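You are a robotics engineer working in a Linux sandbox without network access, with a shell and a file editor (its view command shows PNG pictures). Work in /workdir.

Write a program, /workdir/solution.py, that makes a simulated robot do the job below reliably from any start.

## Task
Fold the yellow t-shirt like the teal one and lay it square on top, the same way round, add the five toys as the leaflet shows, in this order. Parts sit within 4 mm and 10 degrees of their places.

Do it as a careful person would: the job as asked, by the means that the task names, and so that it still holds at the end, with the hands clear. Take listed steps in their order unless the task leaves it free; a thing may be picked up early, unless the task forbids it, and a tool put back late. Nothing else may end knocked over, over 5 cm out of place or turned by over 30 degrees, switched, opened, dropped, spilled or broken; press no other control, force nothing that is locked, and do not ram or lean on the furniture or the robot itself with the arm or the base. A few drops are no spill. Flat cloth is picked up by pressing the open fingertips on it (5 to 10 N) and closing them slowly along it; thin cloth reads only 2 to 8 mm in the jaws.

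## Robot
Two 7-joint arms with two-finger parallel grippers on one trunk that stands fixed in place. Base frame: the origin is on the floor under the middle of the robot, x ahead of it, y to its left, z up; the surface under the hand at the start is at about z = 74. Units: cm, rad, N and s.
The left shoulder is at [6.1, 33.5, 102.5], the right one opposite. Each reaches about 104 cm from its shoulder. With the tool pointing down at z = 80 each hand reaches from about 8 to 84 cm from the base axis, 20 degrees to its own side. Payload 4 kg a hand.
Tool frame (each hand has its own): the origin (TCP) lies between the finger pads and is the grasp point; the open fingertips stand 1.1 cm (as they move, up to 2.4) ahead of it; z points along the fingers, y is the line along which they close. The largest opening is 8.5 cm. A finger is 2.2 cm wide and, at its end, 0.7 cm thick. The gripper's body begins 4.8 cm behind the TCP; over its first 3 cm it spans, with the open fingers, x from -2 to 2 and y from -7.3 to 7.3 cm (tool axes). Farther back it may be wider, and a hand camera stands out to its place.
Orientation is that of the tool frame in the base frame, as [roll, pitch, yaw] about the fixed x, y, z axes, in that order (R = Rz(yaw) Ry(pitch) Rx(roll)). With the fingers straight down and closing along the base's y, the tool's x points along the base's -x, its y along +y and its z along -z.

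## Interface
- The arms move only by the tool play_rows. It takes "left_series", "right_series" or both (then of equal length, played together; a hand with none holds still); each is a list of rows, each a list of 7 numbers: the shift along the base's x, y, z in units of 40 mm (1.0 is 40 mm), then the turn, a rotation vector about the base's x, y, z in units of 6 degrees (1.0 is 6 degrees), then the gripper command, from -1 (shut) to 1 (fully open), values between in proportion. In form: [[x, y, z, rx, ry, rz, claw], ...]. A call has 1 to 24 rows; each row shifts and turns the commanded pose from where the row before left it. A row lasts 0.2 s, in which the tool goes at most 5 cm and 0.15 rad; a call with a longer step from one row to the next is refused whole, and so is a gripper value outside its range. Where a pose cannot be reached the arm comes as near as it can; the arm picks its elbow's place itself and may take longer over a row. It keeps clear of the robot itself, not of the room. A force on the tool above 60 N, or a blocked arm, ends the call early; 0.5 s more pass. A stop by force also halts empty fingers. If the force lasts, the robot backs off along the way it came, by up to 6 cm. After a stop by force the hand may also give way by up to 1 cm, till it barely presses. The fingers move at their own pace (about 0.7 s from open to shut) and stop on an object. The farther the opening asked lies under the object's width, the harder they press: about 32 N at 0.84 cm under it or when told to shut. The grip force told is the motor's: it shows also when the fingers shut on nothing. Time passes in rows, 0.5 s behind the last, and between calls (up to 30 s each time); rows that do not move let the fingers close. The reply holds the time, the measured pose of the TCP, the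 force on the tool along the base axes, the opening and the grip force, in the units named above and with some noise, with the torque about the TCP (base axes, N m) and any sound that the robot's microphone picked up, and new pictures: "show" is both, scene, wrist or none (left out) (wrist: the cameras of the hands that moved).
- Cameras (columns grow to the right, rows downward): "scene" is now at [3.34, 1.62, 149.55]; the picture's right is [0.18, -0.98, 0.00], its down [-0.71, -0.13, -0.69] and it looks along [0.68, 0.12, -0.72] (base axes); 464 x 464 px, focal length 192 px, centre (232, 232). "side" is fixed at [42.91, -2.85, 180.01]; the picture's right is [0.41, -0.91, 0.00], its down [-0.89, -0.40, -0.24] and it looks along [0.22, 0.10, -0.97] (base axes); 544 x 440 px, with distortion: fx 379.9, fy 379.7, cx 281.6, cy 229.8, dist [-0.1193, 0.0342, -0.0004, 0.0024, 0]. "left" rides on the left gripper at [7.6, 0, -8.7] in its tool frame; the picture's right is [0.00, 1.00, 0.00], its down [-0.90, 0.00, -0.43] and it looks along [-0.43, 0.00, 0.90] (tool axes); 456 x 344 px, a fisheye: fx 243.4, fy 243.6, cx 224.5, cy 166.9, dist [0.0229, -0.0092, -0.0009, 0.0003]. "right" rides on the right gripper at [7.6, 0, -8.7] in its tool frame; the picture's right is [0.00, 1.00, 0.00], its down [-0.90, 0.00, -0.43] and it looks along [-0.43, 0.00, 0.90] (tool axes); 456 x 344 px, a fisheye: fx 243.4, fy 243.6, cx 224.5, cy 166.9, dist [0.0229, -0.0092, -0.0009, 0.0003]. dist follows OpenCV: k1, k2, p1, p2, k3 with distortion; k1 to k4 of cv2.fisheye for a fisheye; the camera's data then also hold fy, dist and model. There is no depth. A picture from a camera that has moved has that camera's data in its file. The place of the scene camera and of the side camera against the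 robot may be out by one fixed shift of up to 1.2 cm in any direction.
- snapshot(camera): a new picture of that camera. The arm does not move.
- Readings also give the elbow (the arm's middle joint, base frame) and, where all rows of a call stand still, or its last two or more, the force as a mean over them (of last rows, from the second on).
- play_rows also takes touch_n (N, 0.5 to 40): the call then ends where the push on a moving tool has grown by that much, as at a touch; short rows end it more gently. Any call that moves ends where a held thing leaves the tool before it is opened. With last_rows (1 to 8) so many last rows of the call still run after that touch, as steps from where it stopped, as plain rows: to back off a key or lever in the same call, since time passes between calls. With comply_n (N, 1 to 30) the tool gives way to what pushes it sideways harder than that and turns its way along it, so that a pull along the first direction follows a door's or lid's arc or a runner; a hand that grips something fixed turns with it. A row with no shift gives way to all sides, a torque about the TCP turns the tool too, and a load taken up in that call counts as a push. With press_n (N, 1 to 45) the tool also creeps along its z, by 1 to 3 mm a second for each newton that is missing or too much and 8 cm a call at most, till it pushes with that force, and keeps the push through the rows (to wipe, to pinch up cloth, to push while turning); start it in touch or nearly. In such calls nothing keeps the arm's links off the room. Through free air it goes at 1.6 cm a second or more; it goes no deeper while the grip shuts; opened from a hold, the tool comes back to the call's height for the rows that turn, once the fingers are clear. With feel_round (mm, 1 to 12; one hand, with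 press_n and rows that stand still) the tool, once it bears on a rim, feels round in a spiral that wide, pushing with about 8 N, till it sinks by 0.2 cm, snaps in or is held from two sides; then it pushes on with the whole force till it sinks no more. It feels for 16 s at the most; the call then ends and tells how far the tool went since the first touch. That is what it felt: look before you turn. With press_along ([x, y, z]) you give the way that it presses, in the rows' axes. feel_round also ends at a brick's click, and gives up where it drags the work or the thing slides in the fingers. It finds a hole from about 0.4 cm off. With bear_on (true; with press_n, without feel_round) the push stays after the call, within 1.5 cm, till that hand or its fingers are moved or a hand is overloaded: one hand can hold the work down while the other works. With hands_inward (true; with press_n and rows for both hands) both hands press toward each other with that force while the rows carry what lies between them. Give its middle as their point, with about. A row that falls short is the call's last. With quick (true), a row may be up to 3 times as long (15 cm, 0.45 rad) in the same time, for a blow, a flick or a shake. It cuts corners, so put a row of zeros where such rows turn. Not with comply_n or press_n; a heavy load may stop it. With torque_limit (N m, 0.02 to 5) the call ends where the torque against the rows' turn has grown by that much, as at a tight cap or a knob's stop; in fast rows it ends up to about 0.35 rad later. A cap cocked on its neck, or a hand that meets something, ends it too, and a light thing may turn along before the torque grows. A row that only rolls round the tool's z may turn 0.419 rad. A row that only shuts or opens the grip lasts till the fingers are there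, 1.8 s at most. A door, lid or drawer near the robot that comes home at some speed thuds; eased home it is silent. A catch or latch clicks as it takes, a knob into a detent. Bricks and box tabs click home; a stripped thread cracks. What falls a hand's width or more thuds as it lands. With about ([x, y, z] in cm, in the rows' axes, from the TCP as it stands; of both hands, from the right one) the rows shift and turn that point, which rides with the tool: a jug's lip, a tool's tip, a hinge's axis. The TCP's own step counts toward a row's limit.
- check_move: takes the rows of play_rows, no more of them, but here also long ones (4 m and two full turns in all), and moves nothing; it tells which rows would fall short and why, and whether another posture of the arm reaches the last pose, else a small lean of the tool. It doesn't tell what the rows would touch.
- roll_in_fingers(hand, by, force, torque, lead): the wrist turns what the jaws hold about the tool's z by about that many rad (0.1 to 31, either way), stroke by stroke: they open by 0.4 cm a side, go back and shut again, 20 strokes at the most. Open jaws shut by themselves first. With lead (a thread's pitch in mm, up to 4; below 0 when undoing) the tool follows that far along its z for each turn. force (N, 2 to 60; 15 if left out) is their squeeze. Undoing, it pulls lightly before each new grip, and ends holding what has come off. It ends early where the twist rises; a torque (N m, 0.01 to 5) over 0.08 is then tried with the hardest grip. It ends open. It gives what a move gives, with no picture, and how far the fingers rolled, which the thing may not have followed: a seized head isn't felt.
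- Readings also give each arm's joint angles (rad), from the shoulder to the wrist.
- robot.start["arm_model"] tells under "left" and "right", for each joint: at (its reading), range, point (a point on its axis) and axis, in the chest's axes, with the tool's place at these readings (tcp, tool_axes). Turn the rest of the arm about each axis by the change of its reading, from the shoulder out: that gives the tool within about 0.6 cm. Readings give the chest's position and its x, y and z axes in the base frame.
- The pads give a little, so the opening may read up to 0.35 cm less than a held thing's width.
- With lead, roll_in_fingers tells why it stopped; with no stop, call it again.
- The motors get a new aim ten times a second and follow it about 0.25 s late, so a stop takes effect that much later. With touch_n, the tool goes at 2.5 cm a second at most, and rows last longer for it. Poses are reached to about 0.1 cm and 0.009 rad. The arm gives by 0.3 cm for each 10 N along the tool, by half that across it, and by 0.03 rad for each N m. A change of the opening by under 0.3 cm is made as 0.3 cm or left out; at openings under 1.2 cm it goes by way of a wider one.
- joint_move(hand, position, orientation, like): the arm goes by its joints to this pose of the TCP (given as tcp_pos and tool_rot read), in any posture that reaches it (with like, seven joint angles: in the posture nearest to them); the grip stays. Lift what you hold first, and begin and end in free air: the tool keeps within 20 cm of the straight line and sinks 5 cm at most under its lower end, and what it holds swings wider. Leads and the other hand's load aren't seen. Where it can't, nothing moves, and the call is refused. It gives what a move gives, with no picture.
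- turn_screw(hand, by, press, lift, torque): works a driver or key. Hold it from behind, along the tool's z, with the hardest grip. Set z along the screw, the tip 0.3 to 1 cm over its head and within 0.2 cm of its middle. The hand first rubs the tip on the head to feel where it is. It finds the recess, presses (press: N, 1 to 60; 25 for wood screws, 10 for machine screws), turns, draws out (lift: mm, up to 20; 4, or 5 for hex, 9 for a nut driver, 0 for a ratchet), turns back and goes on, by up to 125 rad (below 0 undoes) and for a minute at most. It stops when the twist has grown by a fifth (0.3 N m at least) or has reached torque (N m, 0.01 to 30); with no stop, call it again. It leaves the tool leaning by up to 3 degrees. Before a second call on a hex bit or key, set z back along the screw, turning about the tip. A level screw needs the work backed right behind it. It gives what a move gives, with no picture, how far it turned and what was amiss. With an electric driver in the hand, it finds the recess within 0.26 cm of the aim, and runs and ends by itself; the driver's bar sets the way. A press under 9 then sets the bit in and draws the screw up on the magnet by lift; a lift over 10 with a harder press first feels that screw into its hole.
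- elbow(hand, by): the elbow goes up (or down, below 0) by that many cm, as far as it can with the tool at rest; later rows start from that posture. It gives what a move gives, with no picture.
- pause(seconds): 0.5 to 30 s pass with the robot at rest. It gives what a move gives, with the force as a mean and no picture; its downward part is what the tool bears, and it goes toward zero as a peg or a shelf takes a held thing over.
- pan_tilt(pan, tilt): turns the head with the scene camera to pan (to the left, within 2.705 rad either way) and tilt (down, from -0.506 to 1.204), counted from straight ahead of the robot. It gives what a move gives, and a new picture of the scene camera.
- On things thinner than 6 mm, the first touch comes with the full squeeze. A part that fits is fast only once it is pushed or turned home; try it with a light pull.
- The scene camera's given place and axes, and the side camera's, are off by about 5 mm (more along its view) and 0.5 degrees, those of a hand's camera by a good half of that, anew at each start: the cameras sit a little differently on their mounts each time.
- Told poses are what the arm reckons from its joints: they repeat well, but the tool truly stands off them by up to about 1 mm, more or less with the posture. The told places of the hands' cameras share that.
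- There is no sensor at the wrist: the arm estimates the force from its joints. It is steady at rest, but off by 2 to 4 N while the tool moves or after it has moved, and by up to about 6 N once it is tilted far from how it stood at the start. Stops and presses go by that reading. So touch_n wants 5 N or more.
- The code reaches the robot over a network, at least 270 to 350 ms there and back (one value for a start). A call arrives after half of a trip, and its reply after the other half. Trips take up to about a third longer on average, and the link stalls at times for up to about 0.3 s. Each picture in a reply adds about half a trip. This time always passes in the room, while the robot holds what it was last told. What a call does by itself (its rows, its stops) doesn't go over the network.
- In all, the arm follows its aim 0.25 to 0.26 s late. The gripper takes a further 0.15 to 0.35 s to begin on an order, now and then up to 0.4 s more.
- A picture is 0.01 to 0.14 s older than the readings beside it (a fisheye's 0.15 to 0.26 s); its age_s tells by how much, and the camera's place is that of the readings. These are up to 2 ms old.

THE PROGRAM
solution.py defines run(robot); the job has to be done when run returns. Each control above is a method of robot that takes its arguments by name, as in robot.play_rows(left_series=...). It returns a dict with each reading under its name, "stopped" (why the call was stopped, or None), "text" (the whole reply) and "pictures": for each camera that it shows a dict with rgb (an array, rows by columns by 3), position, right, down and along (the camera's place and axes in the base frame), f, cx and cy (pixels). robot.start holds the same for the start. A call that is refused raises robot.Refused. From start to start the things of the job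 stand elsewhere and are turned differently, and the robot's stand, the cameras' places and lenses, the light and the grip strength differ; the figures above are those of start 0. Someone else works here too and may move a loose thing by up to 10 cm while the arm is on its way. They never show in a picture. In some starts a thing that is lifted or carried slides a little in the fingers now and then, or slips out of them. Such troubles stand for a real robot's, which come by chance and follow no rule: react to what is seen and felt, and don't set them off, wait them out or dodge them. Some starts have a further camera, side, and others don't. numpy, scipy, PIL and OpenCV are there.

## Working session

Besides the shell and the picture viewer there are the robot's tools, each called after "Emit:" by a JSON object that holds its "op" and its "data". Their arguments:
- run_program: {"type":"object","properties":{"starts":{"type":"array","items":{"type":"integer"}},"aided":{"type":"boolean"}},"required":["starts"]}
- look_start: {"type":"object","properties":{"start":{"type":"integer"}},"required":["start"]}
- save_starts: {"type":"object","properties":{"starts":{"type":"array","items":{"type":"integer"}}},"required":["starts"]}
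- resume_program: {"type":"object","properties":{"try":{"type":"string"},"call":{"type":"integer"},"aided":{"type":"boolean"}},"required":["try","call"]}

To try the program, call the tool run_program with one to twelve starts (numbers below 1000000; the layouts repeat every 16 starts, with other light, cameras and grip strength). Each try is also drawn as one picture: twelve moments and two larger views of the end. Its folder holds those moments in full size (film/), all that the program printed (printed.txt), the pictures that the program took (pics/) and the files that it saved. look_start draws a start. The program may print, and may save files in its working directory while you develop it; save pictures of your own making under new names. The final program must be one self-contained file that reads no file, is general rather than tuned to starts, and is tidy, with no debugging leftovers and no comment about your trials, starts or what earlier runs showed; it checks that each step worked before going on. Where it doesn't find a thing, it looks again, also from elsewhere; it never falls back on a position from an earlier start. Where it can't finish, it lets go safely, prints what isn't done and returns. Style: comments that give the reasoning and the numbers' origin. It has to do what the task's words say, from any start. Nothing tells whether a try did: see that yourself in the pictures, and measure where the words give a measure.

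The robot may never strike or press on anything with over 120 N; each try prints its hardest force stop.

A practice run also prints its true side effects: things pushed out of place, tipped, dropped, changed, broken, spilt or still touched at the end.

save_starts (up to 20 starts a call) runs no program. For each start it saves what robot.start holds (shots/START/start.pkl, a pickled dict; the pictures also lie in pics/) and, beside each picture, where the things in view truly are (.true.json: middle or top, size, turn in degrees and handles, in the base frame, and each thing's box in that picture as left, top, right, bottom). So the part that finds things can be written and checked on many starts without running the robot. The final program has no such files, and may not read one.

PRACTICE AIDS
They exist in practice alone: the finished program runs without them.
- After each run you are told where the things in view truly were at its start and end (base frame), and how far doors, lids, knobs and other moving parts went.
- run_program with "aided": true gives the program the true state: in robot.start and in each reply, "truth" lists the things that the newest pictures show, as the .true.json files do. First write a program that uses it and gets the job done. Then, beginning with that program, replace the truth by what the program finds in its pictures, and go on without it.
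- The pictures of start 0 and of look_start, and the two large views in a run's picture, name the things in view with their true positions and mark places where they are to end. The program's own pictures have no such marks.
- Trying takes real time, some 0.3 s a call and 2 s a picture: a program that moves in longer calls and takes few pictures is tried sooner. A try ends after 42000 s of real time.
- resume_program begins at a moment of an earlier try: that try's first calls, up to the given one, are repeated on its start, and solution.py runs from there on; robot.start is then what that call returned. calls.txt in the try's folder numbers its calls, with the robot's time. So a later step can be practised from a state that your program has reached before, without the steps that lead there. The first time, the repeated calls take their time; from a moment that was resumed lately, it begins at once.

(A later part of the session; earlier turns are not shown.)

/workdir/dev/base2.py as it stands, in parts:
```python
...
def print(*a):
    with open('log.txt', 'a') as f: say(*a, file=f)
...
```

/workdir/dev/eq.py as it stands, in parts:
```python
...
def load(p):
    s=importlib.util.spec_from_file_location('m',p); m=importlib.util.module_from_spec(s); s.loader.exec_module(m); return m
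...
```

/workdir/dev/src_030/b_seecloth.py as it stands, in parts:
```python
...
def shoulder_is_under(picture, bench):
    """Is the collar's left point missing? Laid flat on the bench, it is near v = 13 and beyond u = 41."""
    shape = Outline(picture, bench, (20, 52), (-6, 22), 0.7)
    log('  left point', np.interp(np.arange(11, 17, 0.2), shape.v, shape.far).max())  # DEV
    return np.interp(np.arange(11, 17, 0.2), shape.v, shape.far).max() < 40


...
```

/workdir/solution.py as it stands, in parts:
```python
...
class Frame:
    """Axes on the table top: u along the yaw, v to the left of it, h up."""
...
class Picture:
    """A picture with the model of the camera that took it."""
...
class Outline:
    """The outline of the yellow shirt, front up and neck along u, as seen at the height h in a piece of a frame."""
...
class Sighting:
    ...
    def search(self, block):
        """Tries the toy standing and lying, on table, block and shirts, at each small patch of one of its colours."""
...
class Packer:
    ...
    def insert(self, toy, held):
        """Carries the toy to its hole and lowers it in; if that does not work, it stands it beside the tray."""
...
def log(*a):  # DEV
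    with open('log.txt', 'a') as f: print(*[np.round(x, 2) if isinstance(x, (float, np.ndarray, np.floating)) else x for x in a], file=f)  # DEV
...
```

Emit:
{"op": "run_program", "data": {"starts": [256,257,258,227,260,261,262,263,265,235,268,269], "aided": true}}

```text
start 256: the program ran to its end; ended at 112 s after 44 calls; force stops 0; side effects: none; picture: runs/033_start256/film.png
truly, at the start (base frame, cm): yellow t-shirt middle [77.9, 41.2, 74.2], its own corners (two of the hem, then the upper outer ends) [[54.2, 25.4, 74.2], [55.4, 58.7, 74.2], [90.2, 66.0, 74.3], [88.5, 15.6, 74.3]], the middle of its top edge [98.1, 40.5, 74.2], 100% lying open; bubble bottle middle [62.8, -26.8, 78.6], turned 46.0 degrees; kaleidoscope middle [76.6, -32.7, 79.2], turned 96.0 degrees; dough tub middle [51.0, -34.8, 77.3], turned 103.0 degrees; sidewalk chalk middle [72.3, -27.2, 78.5], turned -17.0 degrees; bead tube middle [64.9, -35.9, 77.9], turned -39.0 degrees; folded teal t-shirt middle [64.9, -2.3, 75.4], turned -90.0 degrees; gift tray middle [65.0, -5.5, 75.8], turned -90.0 degrees
truly, at the end (base frame, cm): yellow t-shirt middle [69.3, 29.2, 74.5], its own corners (two of the hem, then the upper outer ends) [[48.3, 40.8, 74.8], [46.0, 25.3, 74.2], [81.1, 33.3, 74.1], [81.1, 45.2, 75.9]], the middle of its top edge [88.6, 25.7, 74.2], 71% lying open; bubble bottle middle [62.8, -26.8, 78.6], turned 46.0 degrees; kaleidoscope middle [76.6, -32.7, 79.2], turned 96.0 degrees; dough tub middle [51.0, -34.8, 77.3], turned 103.0 degrees; sidewalk chalk middle [72.3, -27.2, 78.5], turned -17.0 degrees; bead tube middle [64.9, -35.9, 77.9], turned -39.0 degrees; folded teal t-shirt middle [64.9, -2.3, 75.4], turned -90.0 degrees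; gift tray middle [65.0, -5.5, 75.8], turned -90.0 degrees

start 257: the program ran to its end; ended at 115 s after 44 calls; force stops 0; side effects: none; picture: runs/033_start257/film.png
truly, at the start (base frame, cm): yellow t-shirt middle [68.3, 42.2, 74.2], its own corners (two of the hem, then the upper outer ends) [[48.4, 21.8, 74.2], [42.6, 54.6, 74.2], [75.2, 69.1, 74.3], [84.0, 19.4, 74.3]], the middle of its top edge [88.3, 45.8, 74.2], 100% lying open; bubble bottle middle [49.7, -26.0, 78.6], turned -110.0 degrees; kaleidoscope middle [56.4, -28.3, 79.2], turned 142.0 degrees; dough tub middle [55.9, -39.9, 77.3], turned -31.0 degrees; sidewalk chalk middle [44.0, -27.5, 78.5], turned -125.0 degrees; bead tube middle [39.0, -38.1, 77.9], turned -78.0 degrees; folded teal t-shirt middle [54.9, -2.3, 75.4], turned -90.0 degrees; gift tray middle [55.0, -5.5, 75.8], turned -90.0 degrees; gift tray leaflet middle [87.0, -12.2, 87.3], turned -101.0 degrees
truly, at the end (base frame, cm): yellow t-shirt middle [67.4, 30.7, 74.5], its own corners (two of the hem, then the upper outer ends) [[47.6, 38.7, 75.6], [43.8, 26.6, 74.2], [78.5, 35.0, 74.1], [80.5, 45.6, 75.9]], the middle of its top edge [86.9, 26.5, 74.2], 69% lying open; bubble bottle middle [49.7, -26.0, 78.6], turned -110.0 degrees; kaleidoscope middle [56.4, -28.3, 79.2], turned 142.0 degrees; dough tub middle [55.9, -39.9, 77.3], turned -31.0 degrees; sidewalk chalk middle [44.0, -27.5, 78.5], turned -125.0 degrees; bead tube middle [39.0, -38.1, 77.9], turned -78.0 degrees; folded teal t-shirt middle [54.9, -2.3, 75.4], turned -90.0 degrees; gift tray middle [55.0, -5.5, 75.8], turned -90.0 degrees; gift tray leaflet middle [87.0, -12.2, 87.3], turned -101.0 degrees

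start 258: the program ran to its end; ended at 114 s after 44 calls; force stops 0; side effects: none; picture: runs/033_start258/film.png
truly, at the start (base frame, cm): yellow t-shirt middle [70.1, 43.5, 74.2], its own corners (two of the hem, then the upper outer ends) [[45.9, 28.3, 74.2], [48.0, 61.5, 74.2], [83.1, 68.0, 74.3], [80.0, 17.6, 74.3]], the middle of its top edge [90.3, 42.2, 74.2], 100% lying open; bubble bottle middle [67.3, -29.6, 78.6], turned 159.0 degrees; kaleidoscope middle [72.1, -36.3, 79.2], turned 60.0 degrees; dough tub middle [47.2, -28.9, 77.3], turned 53.0 degrees; sidewalk chalk middle [64.6, -41.2, 78.5], turned 164.0 degrees; bead tube middle [45.0, -38.3, 77.9], turned -122.0 degrees; folded teal t-shirt middle [59.9, -2.3, 75.4], turned -90.0 degrees; gift tray middle [60.0, -5.5, 75.8], turned -90.0 degrees
truly, at the end (base frame, cm): yellow t-shirt middle [67.0, 29.8, 74.5], its own corners (two of the hem, then the upper outer ends) [[46.7, 40.3, 76.1], [43.4, 26.1, 74.2], [78.4, 33.5, 74.1], [80.2, 44.4, 75.6]], the middle of its top edge [86.3, 25.6, 74.2], 71% lying open; bubble bottle middle [67.3, -29.6, 78.6], turned 159.0 degrees; kaleidoscope middle [72.1, -36.3, 79.2], turned 60.0 degrees; dough tub middle [47.2, -28.9, 77.3], turned 53.0 degrees; sidewalk chalk middle [64.6, -41.2, 78.5], turned 164.0 degrees; bead tube middle [45.0, -38.3, 77.9], turned -122.0 degrees; folded teal t-shirt middle [59.9, -2.3, 75.4], turned -90.0 degrees; gift tray middle [60.0, -5.5, 75.8], turned -90.0 degrees

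start 227: the program ran to its end; ended at 115 s after 44 calls; force stops 0; side effects: none; picture: runs/033_start227/film.png
truly, at the start (base frame, cm): yellow t-shirt middle [67.3, 39.9, 74.2], its own corners (two of the hem, then the upper outer ends) [[45.5, 21.4, 74.2], [42.9, 54.6, 74.2], [76.8, 65.9, 74.3], [80.7, 15.6, 74.3]], the middle of its top edge [87.5, 41.4, 74.2], 100% lying open; bubble bottle middle [60.3, -37.1, 78.6], turned 83.0 degrees; kaleidoscope middle [53.8, -25.4, 79.2], turned -126.0 degrees; dough tub middle [47.9, -36.4, 77.3], turned -126.0 degrees; sidewalk chalk middle [60.3, -25.9, 78.5], turned -13.0 degrees; bead tube middle [43.6, -27.6, 77.9], turned -107.0 degrees; folded teal t-shirt middle [54.9, -2.3, 75.4], turned -90.0 degrees; gift tray middle [55.0, -5.5, 75.8], turned -90.0 degrees
truly, at the end (base frame, cm): yellow t-shirt middle [68.3, 30.8, 74.6], its own corners (two of the hem, then the upper outer ends) [[48.3, 38.8, 75.2], [44.6, 26.0, 74.2], [79.1, 34.9, 74.1], [80.1, 46.1, 75.7]], the middle of its top edge [85.6, 27.6, 74.2], 69% lying open; bubble bottle middle [60.3, -37.1, 78.6], turned 83.0 degrees; kaleidoscope middle [53.8, -25.4, 79.2], turned -126.0 degrees; dough tub middle [47.9, -36.4, 77.3], turned -126.0 degrees; sidewalk chalk middle [60.3, -25.9, 78.5], turned -13.0 degrees; bead tube middle [43.6, -27.6, 77.9], turned -107.0 degrees; folded teal t-shirt middle [54.9, -2.3, 75.4], turned -90.0 degrees; gift tray middle [55.0, -5.5, 75.8], turned -90.0 degrees

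start 260: the program ran to its end; ended at 106 s after 44 calls; force stops 0; side effects: none; picture: runs/033_start260/film.png
truly, at the start (base frame, cm): yellow t-shirt middle [65.6, 42.5, 74.2], its own corners (two of the hem, then the upper outer ends) [[42.8, 25.4, 74.2], [42.1, 58.6, 74.2], [76.5, 68.0, 74.3], [77.7, 17.6, 74.3]], the middle of its top edge [85.9, 43.0, 74.2], 100% lying open; bubble bottle middle [55.7, -39.6, 78.6], turned -25.0 degrees; kaleidoscope middle [64.1, -25.6, 79.2], turned 54.0 degrees; dough tub middle [46.0, -35.2, 77.3], turned 38.0 degrees; sidewalk chalk middle [70.8, -31.2, 78.5], turned 23.0 degrees; bead tube middle [55.1, -27.9, 77.9], turned 155.0 degrees; folded teal t-shirt middle [54.9, -2.3, 75.4], turned -90.0 degrees; gift tray middle [55.0, -5.5, 75.8], turned -90.0 degrees
truly, at the end (base frame, cm): yellow t-shirt middle [67.0, 30.3, 74.5], its own corners (two of the hem, then the upper outer ends) [[47.5, 39.0, 75.4], [43.2, 24.2, 74.2], [77.6, 34.6, 74.1], [79.8, 44.4, 75.8]], the middle of its top edge [86.4, 26.6, 74.2], 70% lying open; bubble bottle middle [55.7, -39.6, 78.6], turned -25.0 degrees; kaleidoscope middle [64.1, -25.6, 79.2], turned 54.0 degrees; dough tub middle [46.0, -35.2, 77.3], turned 38.0 degrees; sidewalk chalk middle [70.8, -31.2, 78.5], turned 23.0 degrees; bead tube middle [55.1, -27.9, 77.9], turned 155.0 degrees; folded teal t-shirt middle [54.9, -2.3, 75.4], turned -90.0 degrees; gift tray middle [55.0, -5.5, 75.8], turned -90.0 degrees

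start 261: the program ran to its end; ended at 114 s after 44 calls; force stops 0; side effects: none; picture: runs/033_start261/film.png
truly, at the start (base frame, cm): yellow t-shirt middle [72.8, 36.1, 74.2], its own corners (two of the hem, then the upper outer ends) [[50.2, 18.8, 74.2], [49.1, 52.0, 74.2], [83.5, 61.7, 74.3], [85.1, 11.3, 74.3]], the middle of its top edge [93.1, 36.8, 74.2], 100% lying open; bubble bottle middle [75.5, -45.8, 78.6], turned 70.0 degrees; kaleidoscope middle [46.2, -46.8, 79.2], turned 7.0 degrees; dough tub middle [58.5, -46.2, 77.3], turned 87.0 degrees; sidewalk chalk middle [54.5, -39.2, 78.5], turned -77.0 degrees; bead tube middle [73.0, -38.0, 77.9], turned 54.0 degrees; gift tray middle [60.0, -15.5, 75.8], turned -90.0 degrees; folded teal t-shirt middle [59.9, -12.3, 75.4], turned -90.0 degrees
truly, at the end (base frame, cm): yellow t-shirt middle [67.8, 20.7, 74.5], its own corners (two of the hem, then the upper outer ends) [[46.9, 32.5, 75.8], [44.1, 16.8, 74.2], [78.6, 24.6, 74.1], [81.0, 35.7, 76.1]], the middle of its top edge [87.2, 16.5, 74.2], 71% lying open; bubble bottle middle [75.5, -45.8, 78.6], turned 70.0 degrees; kaleidoscope middle [46.2, -46.8, 79.2], turned 7.0 degrees; dough tub middle [58.5, -46.2, 77.3], turned 87.0 degrees; sidewalk chalk middle [54.5, -39.2, 78.5], turned -77.0 degrees; bead tube middle [73.0, -38.0, 77.9], turned 54.0 degrees; folded teal t-shirt middle [59.9, -12.3, 75.4], turned -90.0 degrees; gift tray middle [60.0, -15.5, 75.8], turned -90.0 degrees

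start 262: the program ran to its end; ended at 116 s after 44 calls; force stops 0; side effects: none; picture: runs/033_start262/film.png
truly, at the start (base frame, cm): yellow t-shirt middle [72.9, 40.0, 74.2], its own corners (two of the hem, then the upper outer ends) [[53.6, 19.0, 74.2], [46.9, 51.6, 74.2], [79.0, 67.0, 74.3], [89.2, 17.5, 74.3]], the middle of its top edge [92.7, 44.0, 74.2], 100% lying open; bubble bottle middle [69.4, -32.5, 78.6], turned -29.0 degrees; kaleidoscope middle [54.0, -36.0, 79.2], turned 122.0 degrees; dough tub middle [45.6, -32.4, 77.3], turned -59.0 degrees; sidewalk chalk middle [61.5, -30.1, 78.5], turned -133.0 degrees; bead tube middle [66.4, -40.9, 77.9], turned -54.0 degrees; folded teal t-shirt middle [59.9, -7.3, 75.4], turned -90.0 degrees; gift tray middle [60.0, -10.5, 75.8], turned -90.0 degrees
truly, at the end (base frame, cm): yellow t-shirt middle [67.1, 25.9, 74.5], its own corners (two of the hem, then the upper outer ends) [[47.5, 35.1, 75.5], [43.3, 20.5, 74.2], [77.9, 29.5, 74.1], [79.8, 41.6, 75.8]], the middle of its top edge [86.4, 21.9, 74.2], 71% lying open; bubble bottle middle [69.4, -32.5, 78.6], turned -29.0 degrees; kaleidoscope middle [54.0, -36.0, 79.2], turned 122.0 degrees; dough tub middle [45.6, -32.4, 77.3], turned -59.0 degrees; sidewalk chalk middle [61.5, -30.1, 78.5], turned -133.0 degrees; bead tube middle [66.4, -40.9, 77.9], turned -54.0 degrees; folded teal t-shirt middle [59.9, -7.3, 75.4], turned -90.0 degrees; gift tray middle [60.0, -10.5, 75.8], turned -90.0 degrees

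start 263: the program ran to its end; ended at 117 s after 44 calls; force stops 0; side effects: none; picture: runs/033_start263/film.png
truly, at the start (base frame, cm): yellow t-shirt middle [67.6, 33.2, 74.2], its own corners (two of the hem, then the upper outer ends) [[45.0, 15.9, 74.2], [44.0, 49.2, 74.2], [78.3, 58.8, 74.3], [79.8, 8.4, 74.3]], the middle of its top edge [87.9, 33.9, 74.2], 100% lying open; bubble bottle middle [54.6, -42.5, 78.6], turned 127.0 degrees; kaleidoscope middle [58.4, -35.6, 79.2], turned 28.0 degrees; dough tub middle [60.9, -50.2, 77.3], turned -94.0 degrees; sidewalk chalk middle [44.7, -46.5, 78.5], turned -154.0 degrees; bead tube middle [77.0, -47.9, 77.9], turned -77.0 degrees; folded teal t-shirt middle [59.9, -12.3, 75.4], turned -90.0 degrees; gift tray middle [60.0, -15.5, 75.8], turned -90.0 degrees; smoke stack middle [79.0, -74.5, 75.5], turned -90.0 degrees; engine boiler middle [72.0, -81.8, 76.7], turned -84.0 degrees
truly, at the end (base frame, cm): yellow t-shirt middle [66.9, 20.6, 74.5], its own corners (two of the hem, then the upper outer ends) [[46.6, 33.2, 75.9], [43.0, 15.8, 74.2], [77.9, 24.4, 74.1], [80.4, 34.9, 75.9]], the middle of its top edge [86.2, 16.3, 74.2], 71% lying open; bubble bottle middle [54.6, -42.5, 78.6], turned 127.0 degrees; kaleidoscope middle [58.4, -35.6, 79.2], turned 28.0 degrees; dough tub middle [60.9, -50.2, 77.3], turned -94.0 degrees; sidewalk chalk middle [44.7, -46.5, 78.5], turned -154.0 degrees; bead tube middle [77.0, -47.9, 77.9], turned -77.0 degrees; folded teal t-shirt middle [59.9, -12.3, 75.4], turned -90.0 degrees; gift tray middle [60.0, -15.5, 75.8], turned -90.0 degrees

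start 265: the program ran to its end; ended at 107 s after 44 calls; force stops 0; side effects: none; picture: runs/033_start265/film.png
truly, at the start (base frame, cm): yellow t-shirt middle [73.8, 36.0, 74.2], its own corners (two of the hem, then the upper outer ends) [[50.2, 20.0, 74.2], [51.1, 53.3, 74.2], [86.0, 60.9, 74.3], [84.5, 10.5, 74.3]], the middle of its top edge [94.1, 35.4, 74.2], 100% lying open; bubble bottle middle [50.0, -30.4, 78.6], turned 4.0 degrees; kaleidoscope middle [59.1, -33.3, 79.2], turned 80.0 degrees; dough tub middle [64.9, -41.5, 77.3], turned -106.0 degrees; sidewalk chalk middle [72.1, -37.7, 78.5], turned -121.0 degrees; bead tube middle [79.3, -43.6, 77.9], turned -14.0 degrees; folded teal t-shirt middle [59.9, -7.3, 75.4], turned -90.0 degrees; gift tray middle [60.0, -10.5, 75.8], turned -90.0 degrees
truly, at the end (base frame, cm): yellow t-shirt middle [66.9, 25.5, 74.5], its own corners (two of the hem, then the upper outer ends) [[47.9, 35.3, 76.9], [42.5, 20.8, 74.2], [76.8, 31.0, 74.1], [79.4, 44.0, 75.7]], the middle of its top edge [86.3, 20.2, 74.3], 71% lying open; bubble bottle middle [50.0, -30.4, 78.6], turned 4.0 degrees; kaleidoscope middle [59.1, -33.3, 79.2], turned 80.0 degrees; dough tub middle [64.9, -41.5, 77.3], turned -106.0 degrees; sidewalk chalk middle [72.1, -37.7, 78.5], turned -121.0 degrees; bead tube middle [79.3, -43.6, 77.9], turned -14.0 degrees; folded teal t-shirt middle [59.9, -7.3, 75.4], turned -90.0 degrees; gift tray middle [60.0, -10.5, 75.8], turned -90.0 degrees

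start 235: the program ran to its end; ended at 111 s after 44 calls; force stops 0; side effects: none; picture: runs/033_start235/film.png
truly, at the start (base frame, cm): yellow t-shirt middle [75.4, 28.4, 74.2], its own corners (two of the hem, then the upper outer ends) [[51.4, 13.0, 74.2], [53.1, 46.2, 74.2], [88.2, 53.0, 74.3], [85.6, 2.6, 74.3]], the middle of its top edge [95.7, 27.3, 74.2], 100% lying open; bubble bottle middle [51.1, -45.7, 78.6], turned -57.0 degrees; kaleidoscope middle [71.0, -46.6, 79.2], turned 56.0 degrees; dough tub middle [60.4, -43.6, 77.3], turned -53.0 degrees; sidewalk chalk middle [50.8, -52.1, 78.5], turned -1.0 degrees; bead tube middle [67.7, -55.6, 77.9], turned 83.0 degrees; gift tray middle [65.0, -20.5, 75.8], turned -90.0 degrees; folded teal t-shirt middle [64.9, -17.3, 75.4], turned -90.0 degrees
truly, at the end (base frame, cm): yellow t-shirt middle [69.5, 14.7, 74.5], its own corners (two of the hem, then the upper outer ends) [[48.4, 25.1, 76.5], [45.9, 10.9, 74.2], [80.2, 19.4, 74.1], [79.7, 29.9, 75.6]], the middle of its top edge [89.0, 10.5, 74.2], 71% lying open; bubble bottle middle [51.1, -45.7, 78.6], turned -57.0 degrees; kaleidoscope middle [71.0, -46.6, 79.2], turned 56.0 degrees; dough tub middle [60.4, -43.6, 77.3], turned -53.0 degrees; sidewalk chalk middle [50.8, -52.1, 78.5], turned -1.0 degrees; bead tube middle [67.7, -55.6, 77.9], turned 83.0 degrees; folded teal t-shirt middle [64.9, -17.3, 75.4], turned -90.0 degrees; gift tray middle [65.0, -20.5, 75.8], turned -90.0 degrees

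start 268: the program ran to its end; ended at 120 s after 44 calls; force stops 0; side effects: none; picture: runs/033_start268/film.png
truly, at the start (base frame, cm): yellow t-shirt middle [56.4, 43.8, 74.2], its own corners (two of the hem, then the upper outer ends) [[32.2, 28.7, 74.2], [34.4, 61.9, 74.2], [69.5, 68.2, 74.3], [66.2, 17.9, 74.3]], the middle of its top edge [76.6, 42.4, 74.2], 100% lying open; bubble bottle middle [36.9, -30.4, 78.6], turned 52.0 degrees; kaleidoscope middle [43.7, -30.7, 79.2], turned -13.0 degrees; dough tub middle [63.3, -26.4, 77.3], turned -156.0 degrees; sidewalk chalk middle [59.1, -33.3, 78.5], turned 97.0 degrees; bead tube middle [53.4, -26.1, 77.9], turned -117.0 degrees; folded teal t-shirt middle [49.9, -2.3, 75.4], turned -90.0 degrees; gift tray middle [50.0, -5.5, 75.8], turned -90.0 degrees; gift tray leaflet middle [83.8, -14.6, 87.3], turned -102.0 degrees
truly, at the end (base frame, cm): yellow t-shirt middle [68.1, 30.5, 74.5], its own corners (two of the hem, then the upper outer ends) [[47.0, 42.1, 75.6], [44.4, 24.5, 74.2], [78.6, 34.8, 74.1], [81.0, 45.8, 76.1]], the middle of its top edge [87.9, 27.0, 74.2], 72% lying open; bubble bottle middle [36.9, -30.4, 78.6], turned 52.0 degrees; kaleidoscope middle [43.7, -30.7, 79.2], turned -13.0 degrees; dough tub middle [63.3, -26.4, 77.3], turned -156.0 degrees; sidewalk chalk middle [59.1, -33.3, 78.5], turned 97.0 degrees; bead tube middle [53.4, -26.1, 77.9], turned -117.0 degrees; folded teal t-shirt middle [49.9, -2.3, 75.4], turned -90.0 degrees; gift tray middle [50.0, -5.5, 75.8], turned -90.0 degrees; gift tray leaflet middle [83.8, -14.6, 87.3], turned -102.0 degrees

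start 269: the program ran to its end; ended at 119 s after 44 calls; force stops 0; side effects: none; picture: runs/033_start269/film.png
truly, at the start (base frame, cm): yellow t-shirt middle [59.9, 46.6, 74.2], its own corners (two of the hem, then the upper outer ends) [[37.0, 29.6, 74.2], [36.5, 62.9, 74.2], [71.0, 72.0, 74.3], [71.7, 21.6, 74.3]], the middle of its top edge [80.2, 46.9, 74.2], 100% lying open; bubble bottle middle [72.1, -35.1, 78.6], turned -16.0 degrees; kaleidoscope middle [52.8, -26.3, 79.2], turned -175.0 degrees; dough tub middle [38.7, -28.2, 77.3], turned -15.0 degrees; sidewalk chalk middle [35.4, -34.0, 78.5], turned 68.0 degrees; bead tube middle [59.8, -30.8, 77.9], turned 9.0 degrees; folded teal t-shirt middle [49.9, 2.7, 75.4], turned -90.0 degrees; gift tray middle [50.0, -0.5, 75.8], turned -90.0 degrees
truly, at the end (base frame, cm): yellow t-shirt middle [66.2, 35.3, 74.5], its own corners (two of the hem, then the upper outer ends) [[47.0, 43.7, 75.2], [41.7, 26.6, 74.2], [75.5, 38.8, 74.1], [80.0, 50.8, 76.1]], the middle of its top edge [85.7, 31.1, 74.2], 71% lying open; bubble bottle middle [72.1, -35.1, 78.6], turned -16.0 degrees; kaleidoscope middle [52.8, -26.3, 79.2], turned -175.0 degrees; dough tub middle [38.7, -28.2, 77.3], turned -15.0 degrees; sidewalk chalk middle [35.4, -34.0, 78.5], turned 68.0 degrees; bead tube middle [59.8, -30.8, 77.9], turned 9.0 degrees; folded teal t-shirt middle [49.9, 2.7, 75.4], turned -90.0 degrees; gift tray middle [50.0, -0.5, 75.8], turned -90.0 degrees; gift tray leaflet middle [82.0, -7.7, 87.3], turned -108.0 degrees
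```

```bash
cd /workdir; for d in runs/033_*; do echo ${d#*start} $(grep -E "FAST|SLOW|left point|short" $d/log.txt | sed 's/left point//; s/SLOW/|/; s/FAST/| F/' | tr -d '\n') $(grep "^end" $d/log.txt | cut -c1-25); done; cat /tmp/fl2.py
```

```text
227 | F 42.2| path 42.6| F 39.8| line 40.2| F 37.8 end t=114.0 real=2266 l [
235 | F 42.4| yaw 42.6| F 42.0| path 41.6| F 41.8 end t=110.1 real=2212 l [
256 | F 42.8| path 43.0| F 42.0| line 42.6| F 42.2 end t=111.6 real=2243 l [
257 | F 41.8| line 42.0| F 41.8| yaw 41.8| F 41.8 end t=114.2 real=2413 l [
258 | F 41.6| yaw 41.6| F 41.6| path 41.8| F 41.4 end t=113.5 real=2266 l [
260 | F 41.6| line 41.2| F 41.4| yaw 41.2| F 41.2 end t=105.7 real=2103 l [
261 | F 40.4| yaw 42.0| F 42.2| path 42.6| F 42.2 end t=113.5 real=2358 l [
262 | F 41.6| path 41.8| F 41.4| line 41.4| F 41.2 end t=115.6 real=2518 l [
263 | F 41.8| line 41.6| F 41.4| yaw 41.4| F 41.2 end t=116.2 real=2354 l [
265 | F 41.2| path 41.2| F 41.0| line 37.4| F 38.4 end t=106.2 real=2084 l [
268 | F 42.4| path 42.8| F 40.8| line 42.6| F 42.6 end t=118.8 real=2355 l [
269 | F 41.4| line 41.2| F 41.0| yaw 41.2| F 41.0 end t=118.7 real=2235 l [
import sys,pickle,glob,re; sys.path.insert(0,'/tmp')
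import os; os.chdir('/tmp')
from sol import *
ims=[]
def benchof(d):
    try:
        m=re.search(r'bench \[\s*([-\d.]+)\s+([-\d.]+)',open(d+'/log.txt').read()); return Frame((float(m[1]),float(m[2])))
    except Exception: return Frame((46.5,19.75))
for spec in sys.argv[1:]:
    d,k=spec.split(':'); d='/workdir/runs/'+d
    f=sorted(glob.glob(d+'/s*_bench_left.pkl'))[int(k)]
    bench=benchof(d)
    p=Picture(pickle.load(open(f,'rb'))['pic'])
    plan=Plan(bench,(-5,50),(-6,34),0.7,0.125)
    im=plan.of(p,p.rgb)[::-1,::-1]
    im=np.uint8(im[:,:,::-1]*255).copy()
    for u in range(0,50,5): cv2.line(im,(0,int((50-u)*8)),(10,int((50-u)*8)),(0,0,255)); cv2.putText(im,str(u),(12,int((50-u)*8)+4),0,0.4,(0,0,255))
    for v in range(-5,34,5): cv2.line(im,(int((34-v)*8),0),(int((34-v)*8),10),(0,0,255)); cv2.putText(im,str(v),(int((34-v)*8)-6,22),0,0.4,(0,0,255))
    cv2.putText(im,spec,(40,435),0,0.5,(0,0,255),1)
    ims.append(im)
    o=Outline(p,bench,(-10,52),(-10,42),0.7)
    print(spec,o.neck.round(1),o.front_up,np.interp(np.arange(0,22,1.),o.v,o.far).round(1).tolist())
c=6
while len(ims)%c: ims.append(ims[0]*0)
cv2.imwrite('/workdir/view/r1.png',np.vstack([np.hstack(ims[i:i+c]) for i in range(0,len(ims),c)]))
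```

```bash
cd /workdir; python3 - <<'EOF'
import pickle,glob,cv2,numpy as np
rows=[]
for name in ('path','yaw','line'):
    ims=[]
    for f in sorted(glob.glob(f'runs/033_*/s*_{name}2_left.pkl')):
        im=pickle.load(open(f,'rb'))['pic']['rgb'][:,:,::-1].copy()[70:290,130:350]
        cv2.putText(im,f.split('start')[-1][:3]+' '+name,(4,18),0,0.6,(0,0,255),2); ims.append(im)
    rows.append(np.hstack(ims[:8]))
    ims=[]
    for f in sorted(glob.glob(f'runs/033_*/s*_{name}_left.pkl')):
        im=pickle.load(open(f,'rb'))['pic']['rgb'][:,:,::-1].copy()[70:290,170:390]; ims.append(im)
    rows.append(np.hstack(ims[:8]))
cv2.imwrite('view/r1.png',np.vstack(rows))
EOF
```

```text
Traceback (most recent call last):
  File "<stdin>", line 13, in <module>
ValueError: all the input array dimensions except for the concatenation axis must match exactly, but along dimension 1, the array at index 0 has size 1760 and the array at index 2 has size 1540
```

View /workdir/view/r1.png

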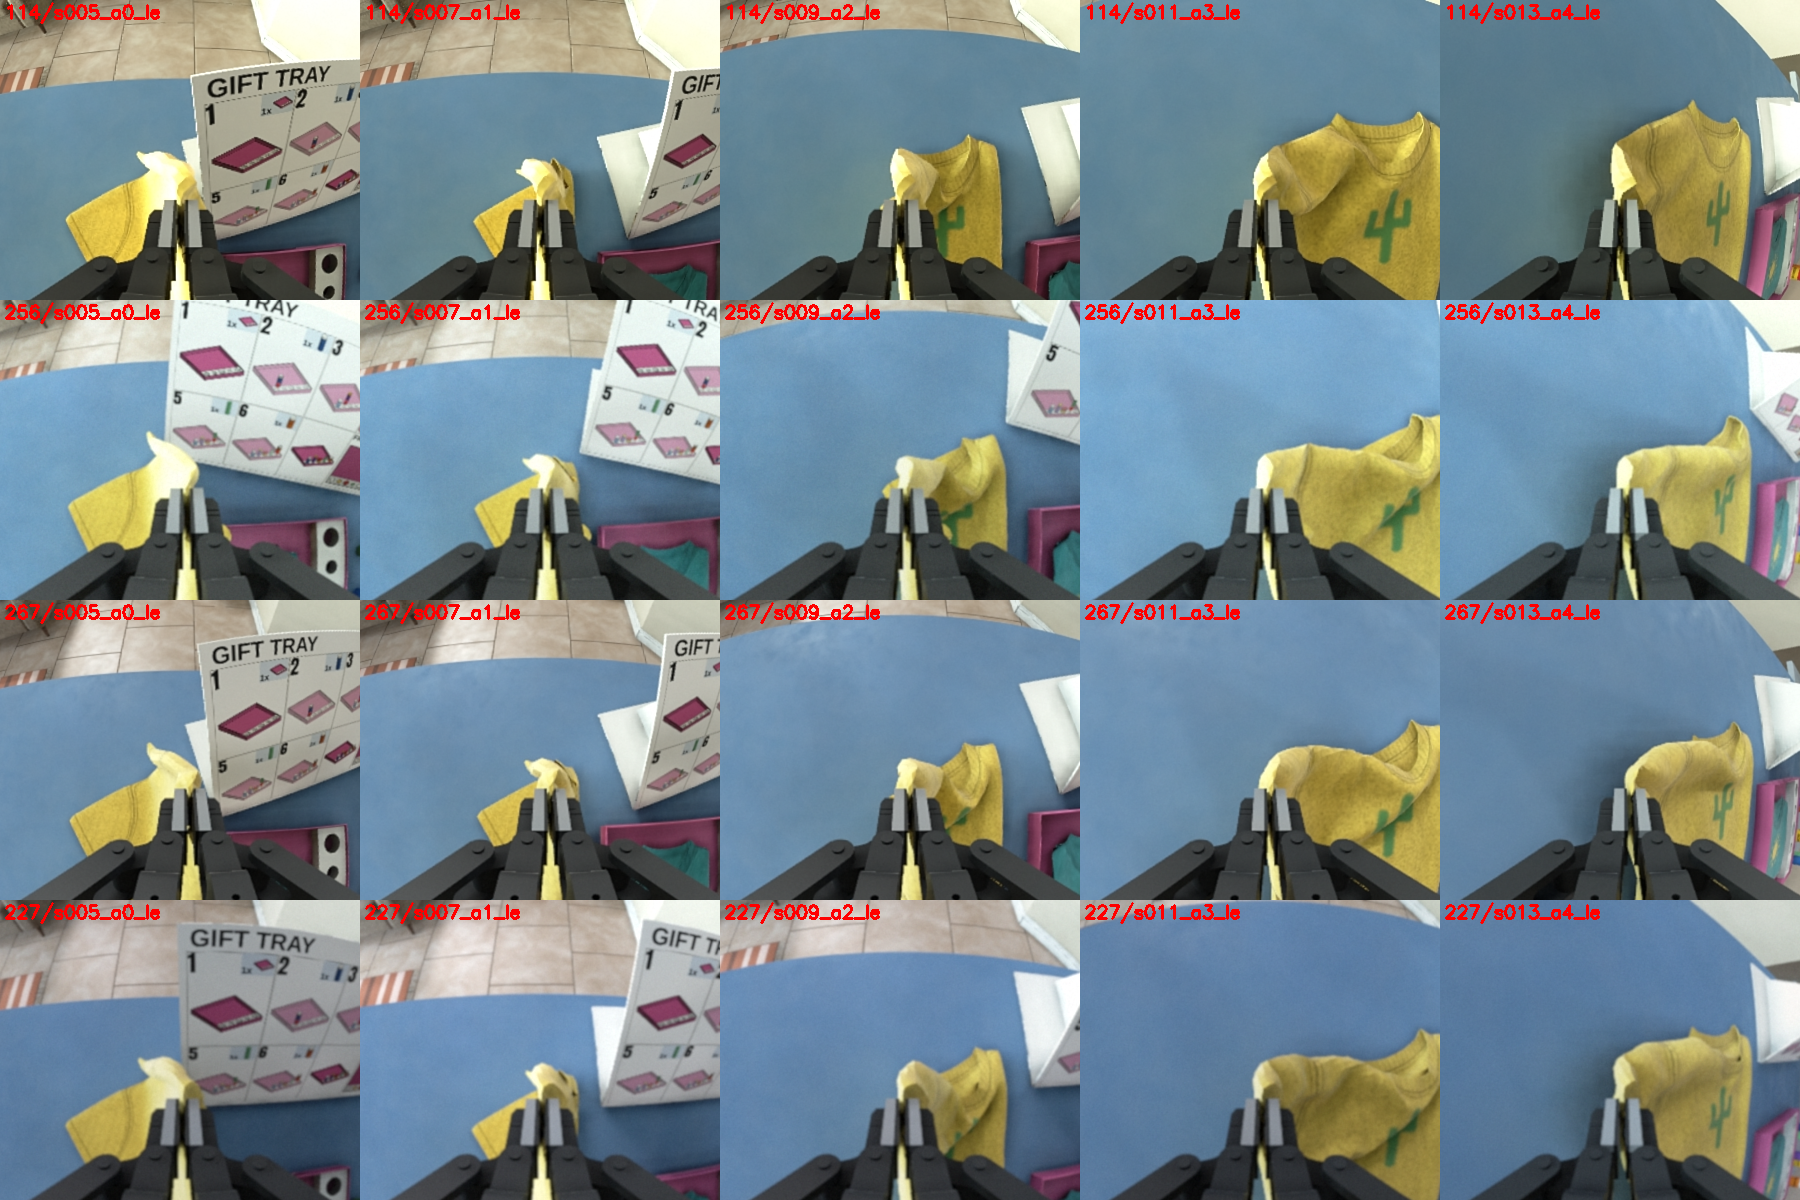

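```bash
cd /workdir; python3 - <<'EOF'
import pickle,glob,cv2,numpy as np
rows=[]
for name in ('path','yaw','line'):
    for suffix,x in (('2',130),('',170)):
        ims=[]
        for f in sorted(glob.glob(f'runs/033_*/s*_{name}{suffix}_left.pkl')):
            im=pickle.load(open(f,'rb'))['pic']['rgb'][:,:,::-1].copy()[70:290,x:x+220]
            cv2.putText(im,f.split('start')[-1][:3]+' '+name+suffix,(4,18),0,0.6,(0,0,255),2); ims.append(im)
        while len(ims)<8: ims.append(ims[0]*0)
        rows.append(np.hstack(ims[:8]))
cv2.imwrite('view/r2.png',np.vstack(rows))
EOF
```

```text
(no output)
```

View /workdir/view/r2.png

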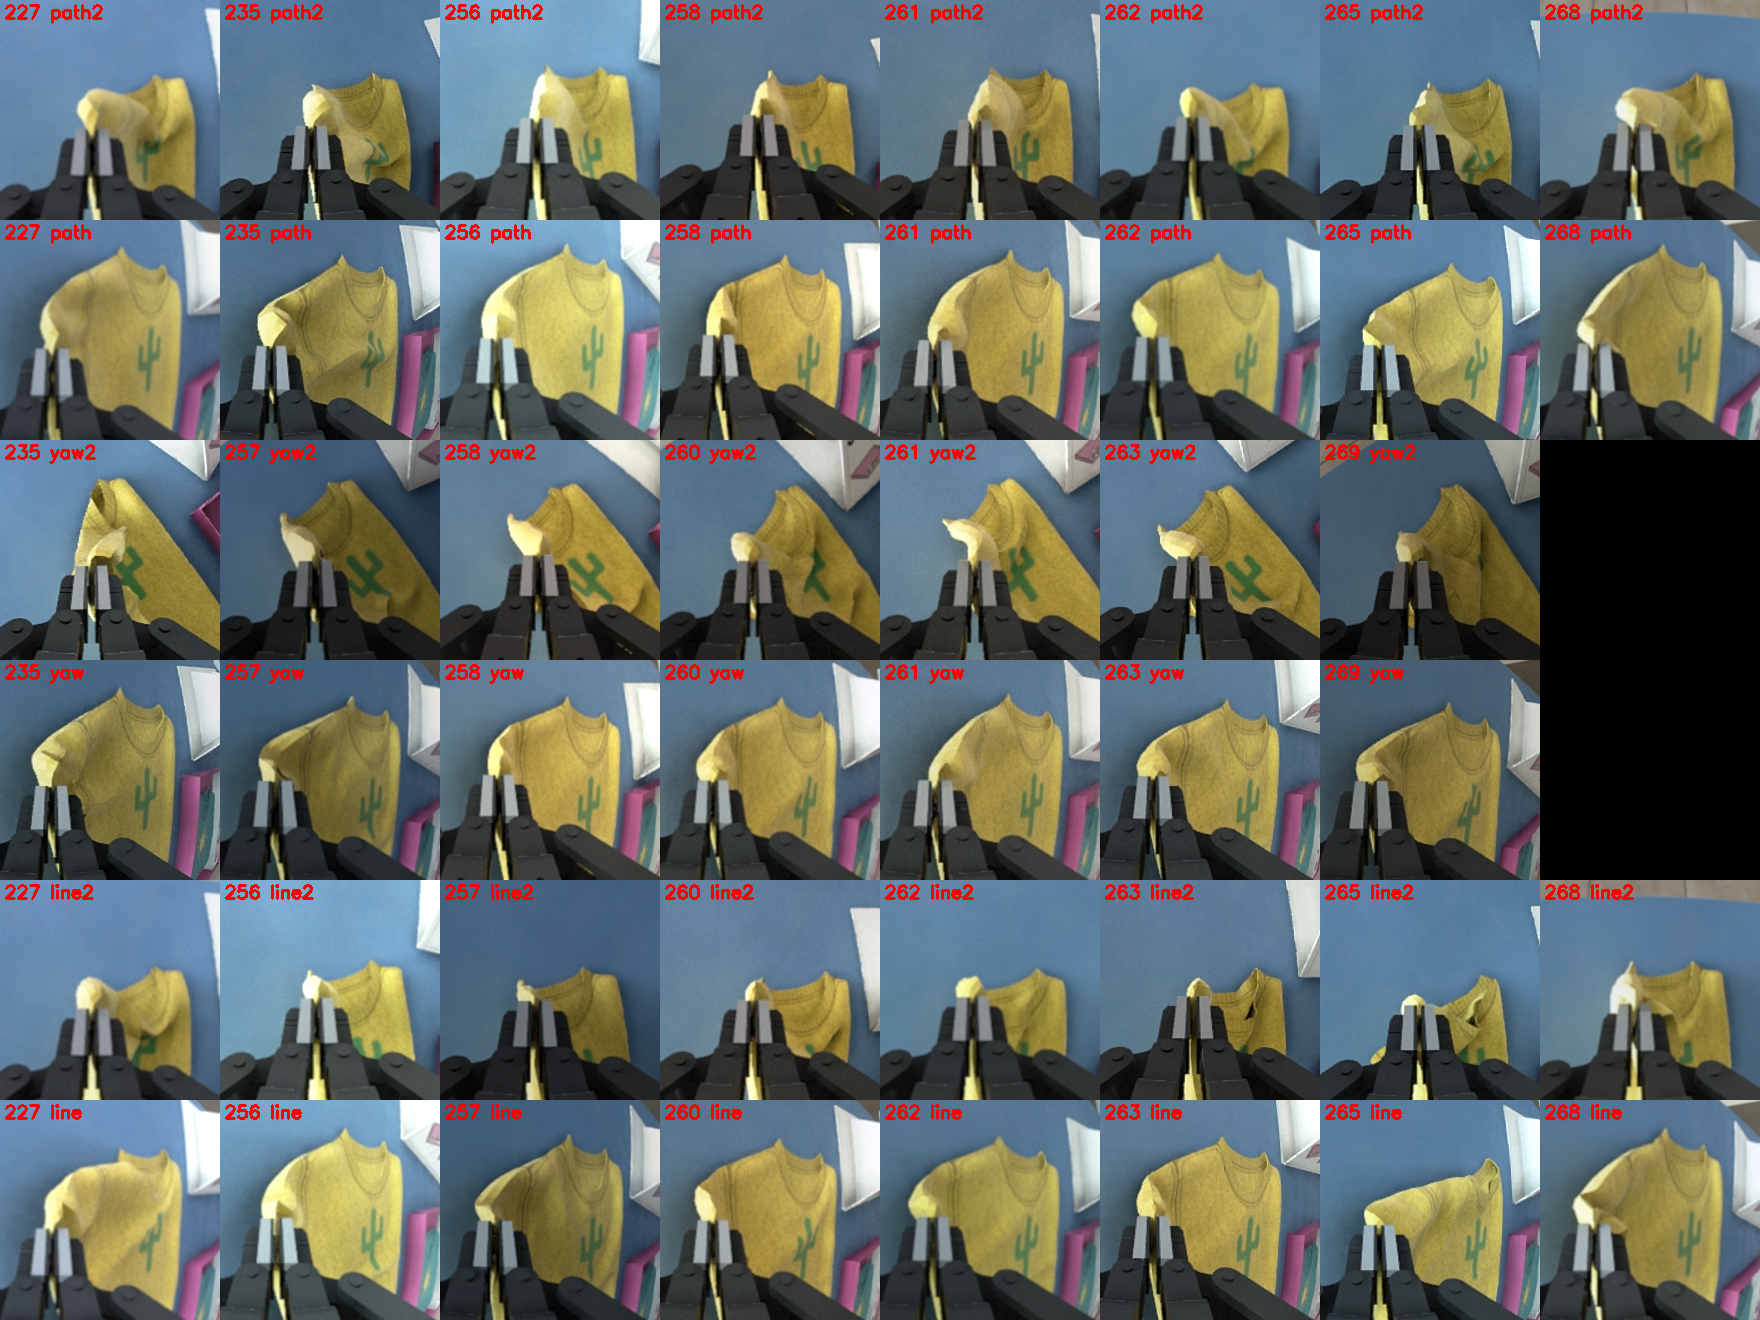

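```bash
cd /workdir; python3 /tmp/fl2.py $(for n in 227 235 256 257 258 260 261 262 263 265 268 269; do echo 033_start$n:-1; done) | cut -c1-60
```

```text
033_start227:-1 [40.7  6.8] True [40.2, 40.4, 40.4, 41.0, 40
033_start235:-1 [40.2  7.2] True [40.2, 40.6, 41.4, 41.0, 40
033_start256:-1 [40.9  6.8] True [41.6, 42.0, 42.2, 41.6, 41
033_start257:-1 [40.4  6.6] True [40.8, 41.6, 41.2, 40.8, 40
033_start258:-1 [39.7  6.8] True [39.8, 40.6, 40.8, 40.2, 40
033_start260:-1 [39.6  7.2] True [40.0, 40.2, 40.8, 40.2, 40
033_start261:-1 [40.4  6.6] True [40.6, 41.4, 41.2, 40.8, 40
033_start262:-1 [39.5  7.6] True [39.8, 39.8, 40.6, 40.4, 40
033_start263:-1 [39.4  6.8] True [39.6, 40.0, 40.6, 39.8, 39
033_start265:-1 [38.9  5.8] True [40.4, 40.2, 39.6, 39.4, 39
033_start268:-1 [41.1  7.6] True [41.4, 41.6, 42.4, 42.0, 41
033_start269:-1 [39.3  7. ] True [39.4, 39.8, 40.2, 39.6, 39
```

View /workdir/view/r1.png

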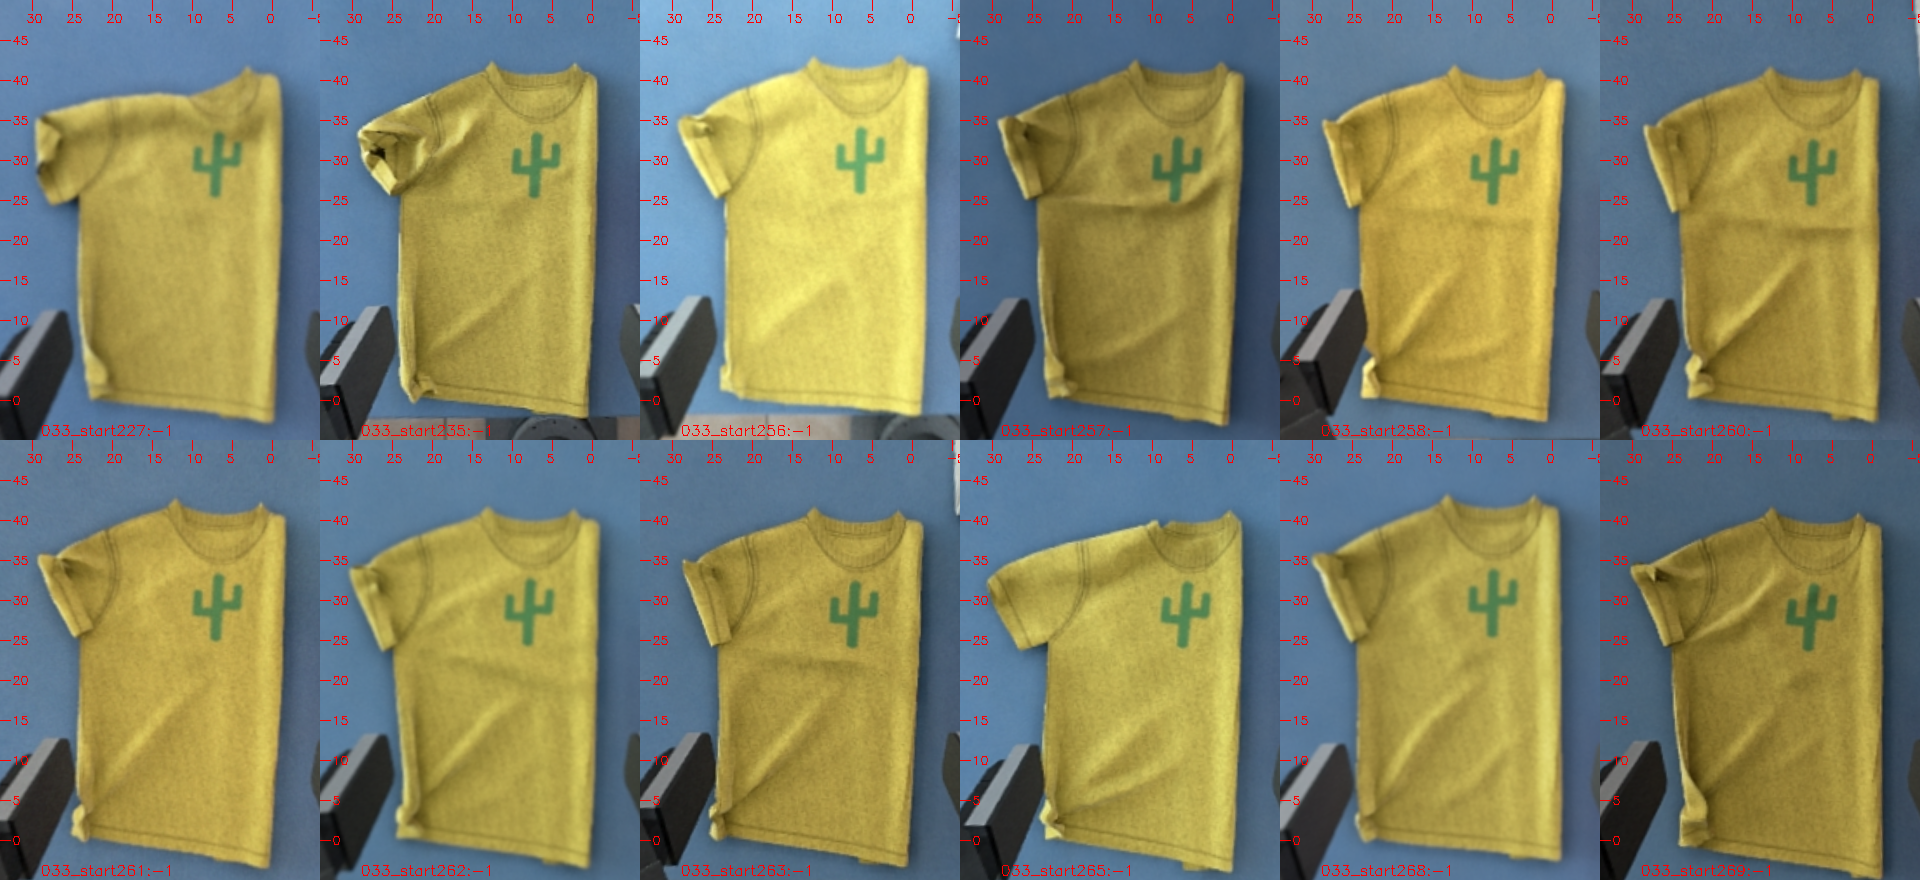

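```bash
cd /workdir; cat > /tmp/tips.py <<'EOF'
import sys,pickle,glob,re; sys.path.insert(0,'/workdir')
from solution import *
out=[]
for d in sorted(glob.glob('/workdir/runs/03[23]_*')):
    m=re.search(r'bench \[\s*([-\d.]+)\s+([-\d.]+)',open(d+'/log.txt').read()); bench=Frame((float(m[1]),float(m[2])))
    for f in sorted(glob.glob(d+'/s*_left.pkl')):
        if f.split('_')[-2] not in ('laid','fast','path','yaw','line'): continue
        s=Outline(Picture(pickle.load(open(f,'rb'))['pic']),bench,(20,52),(-6,22),0.7)
        L=np.interp(np.arange(11,17,.2),s.v,s.far).max(); R=np.interp(np.arange(-2,5,.2),s.v,s.far).max()
        out.append((round(L-R,1),round(L,1),round(R,1),f[14:].replace('_left.pkl','').replace('start','')))
for o in sorted(out)[:22]: print(*o)
print([float(o[0]) for o in sorted(out)[22:]])
EOF
python3 /tmp/tips.py
```

```text
-4.8 37.6 42.4 032_256/s015_laid
-4.4 38.0 42.4 032_256/s026_laid
-4.0 37.4 41.4 032_268/s026_laid
-3.6 36.6 40.2 032_227/s026_laid
-3.4 37.8 41.2 033_227/s011_fast
-3.2 37.4 40.6 033_265/s010_line
-2.8 38.6 41.4 032_267/s015_laid
-2.4 38.4 40.8 033_265/s011_fast
-1.6 39.0 40.6 032_227/s015_laid
-1.6 39.6 41.2 032_235/s026_laid
-1.6 39.8 41.4 033_227/s008_fast
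-1.4 40.2 41.6 033_227/s010_line
-0.8 40.4 41.2 033_261/s005_fast
-0.8 40.8 41.6 033_268/s008_fast
-0.4 41.6 42.0 033_235/s010_path
-0.4 42.0 42.4 033_256/s008_fast
-0.4 42.2 42.6 033_256/s011_fast
-0.2 42.0 42.2 032_267/s026_laid
-0.2 42.0 42.2 033_235/s008_fast
0.0 41.8 41.8 033_235/s011_fast
0.0 42.0 42.0 032_258/s026_laid
-0.0 42.6 42.6 033_256/s010_line
[0.0, -0.0, 0.0, 0.2, 0.2, 0.2, 0.2, 0.2, 0.2, 0.2, 0.2, 0.2, 0.2, 0.2, 0.2, 0.2, 0.2, 0.2, 0.2, 0.2, 0.2, 0.2, 0.2, 0.2, 0.4, 0.4, 0.4, 0.4, 0.4, 0.4, 0.4, 0.4, 0.4, 0.4, 0.4, 0.4, 0.4, 0.4, 0.4, 0.4, 0.4, 0.4, 0.4, 0.4, 0.4, 0.6, 0.6, 0.6, 0.6, 0.6, 0.6, 0.6, 0.6, 0.8]
```

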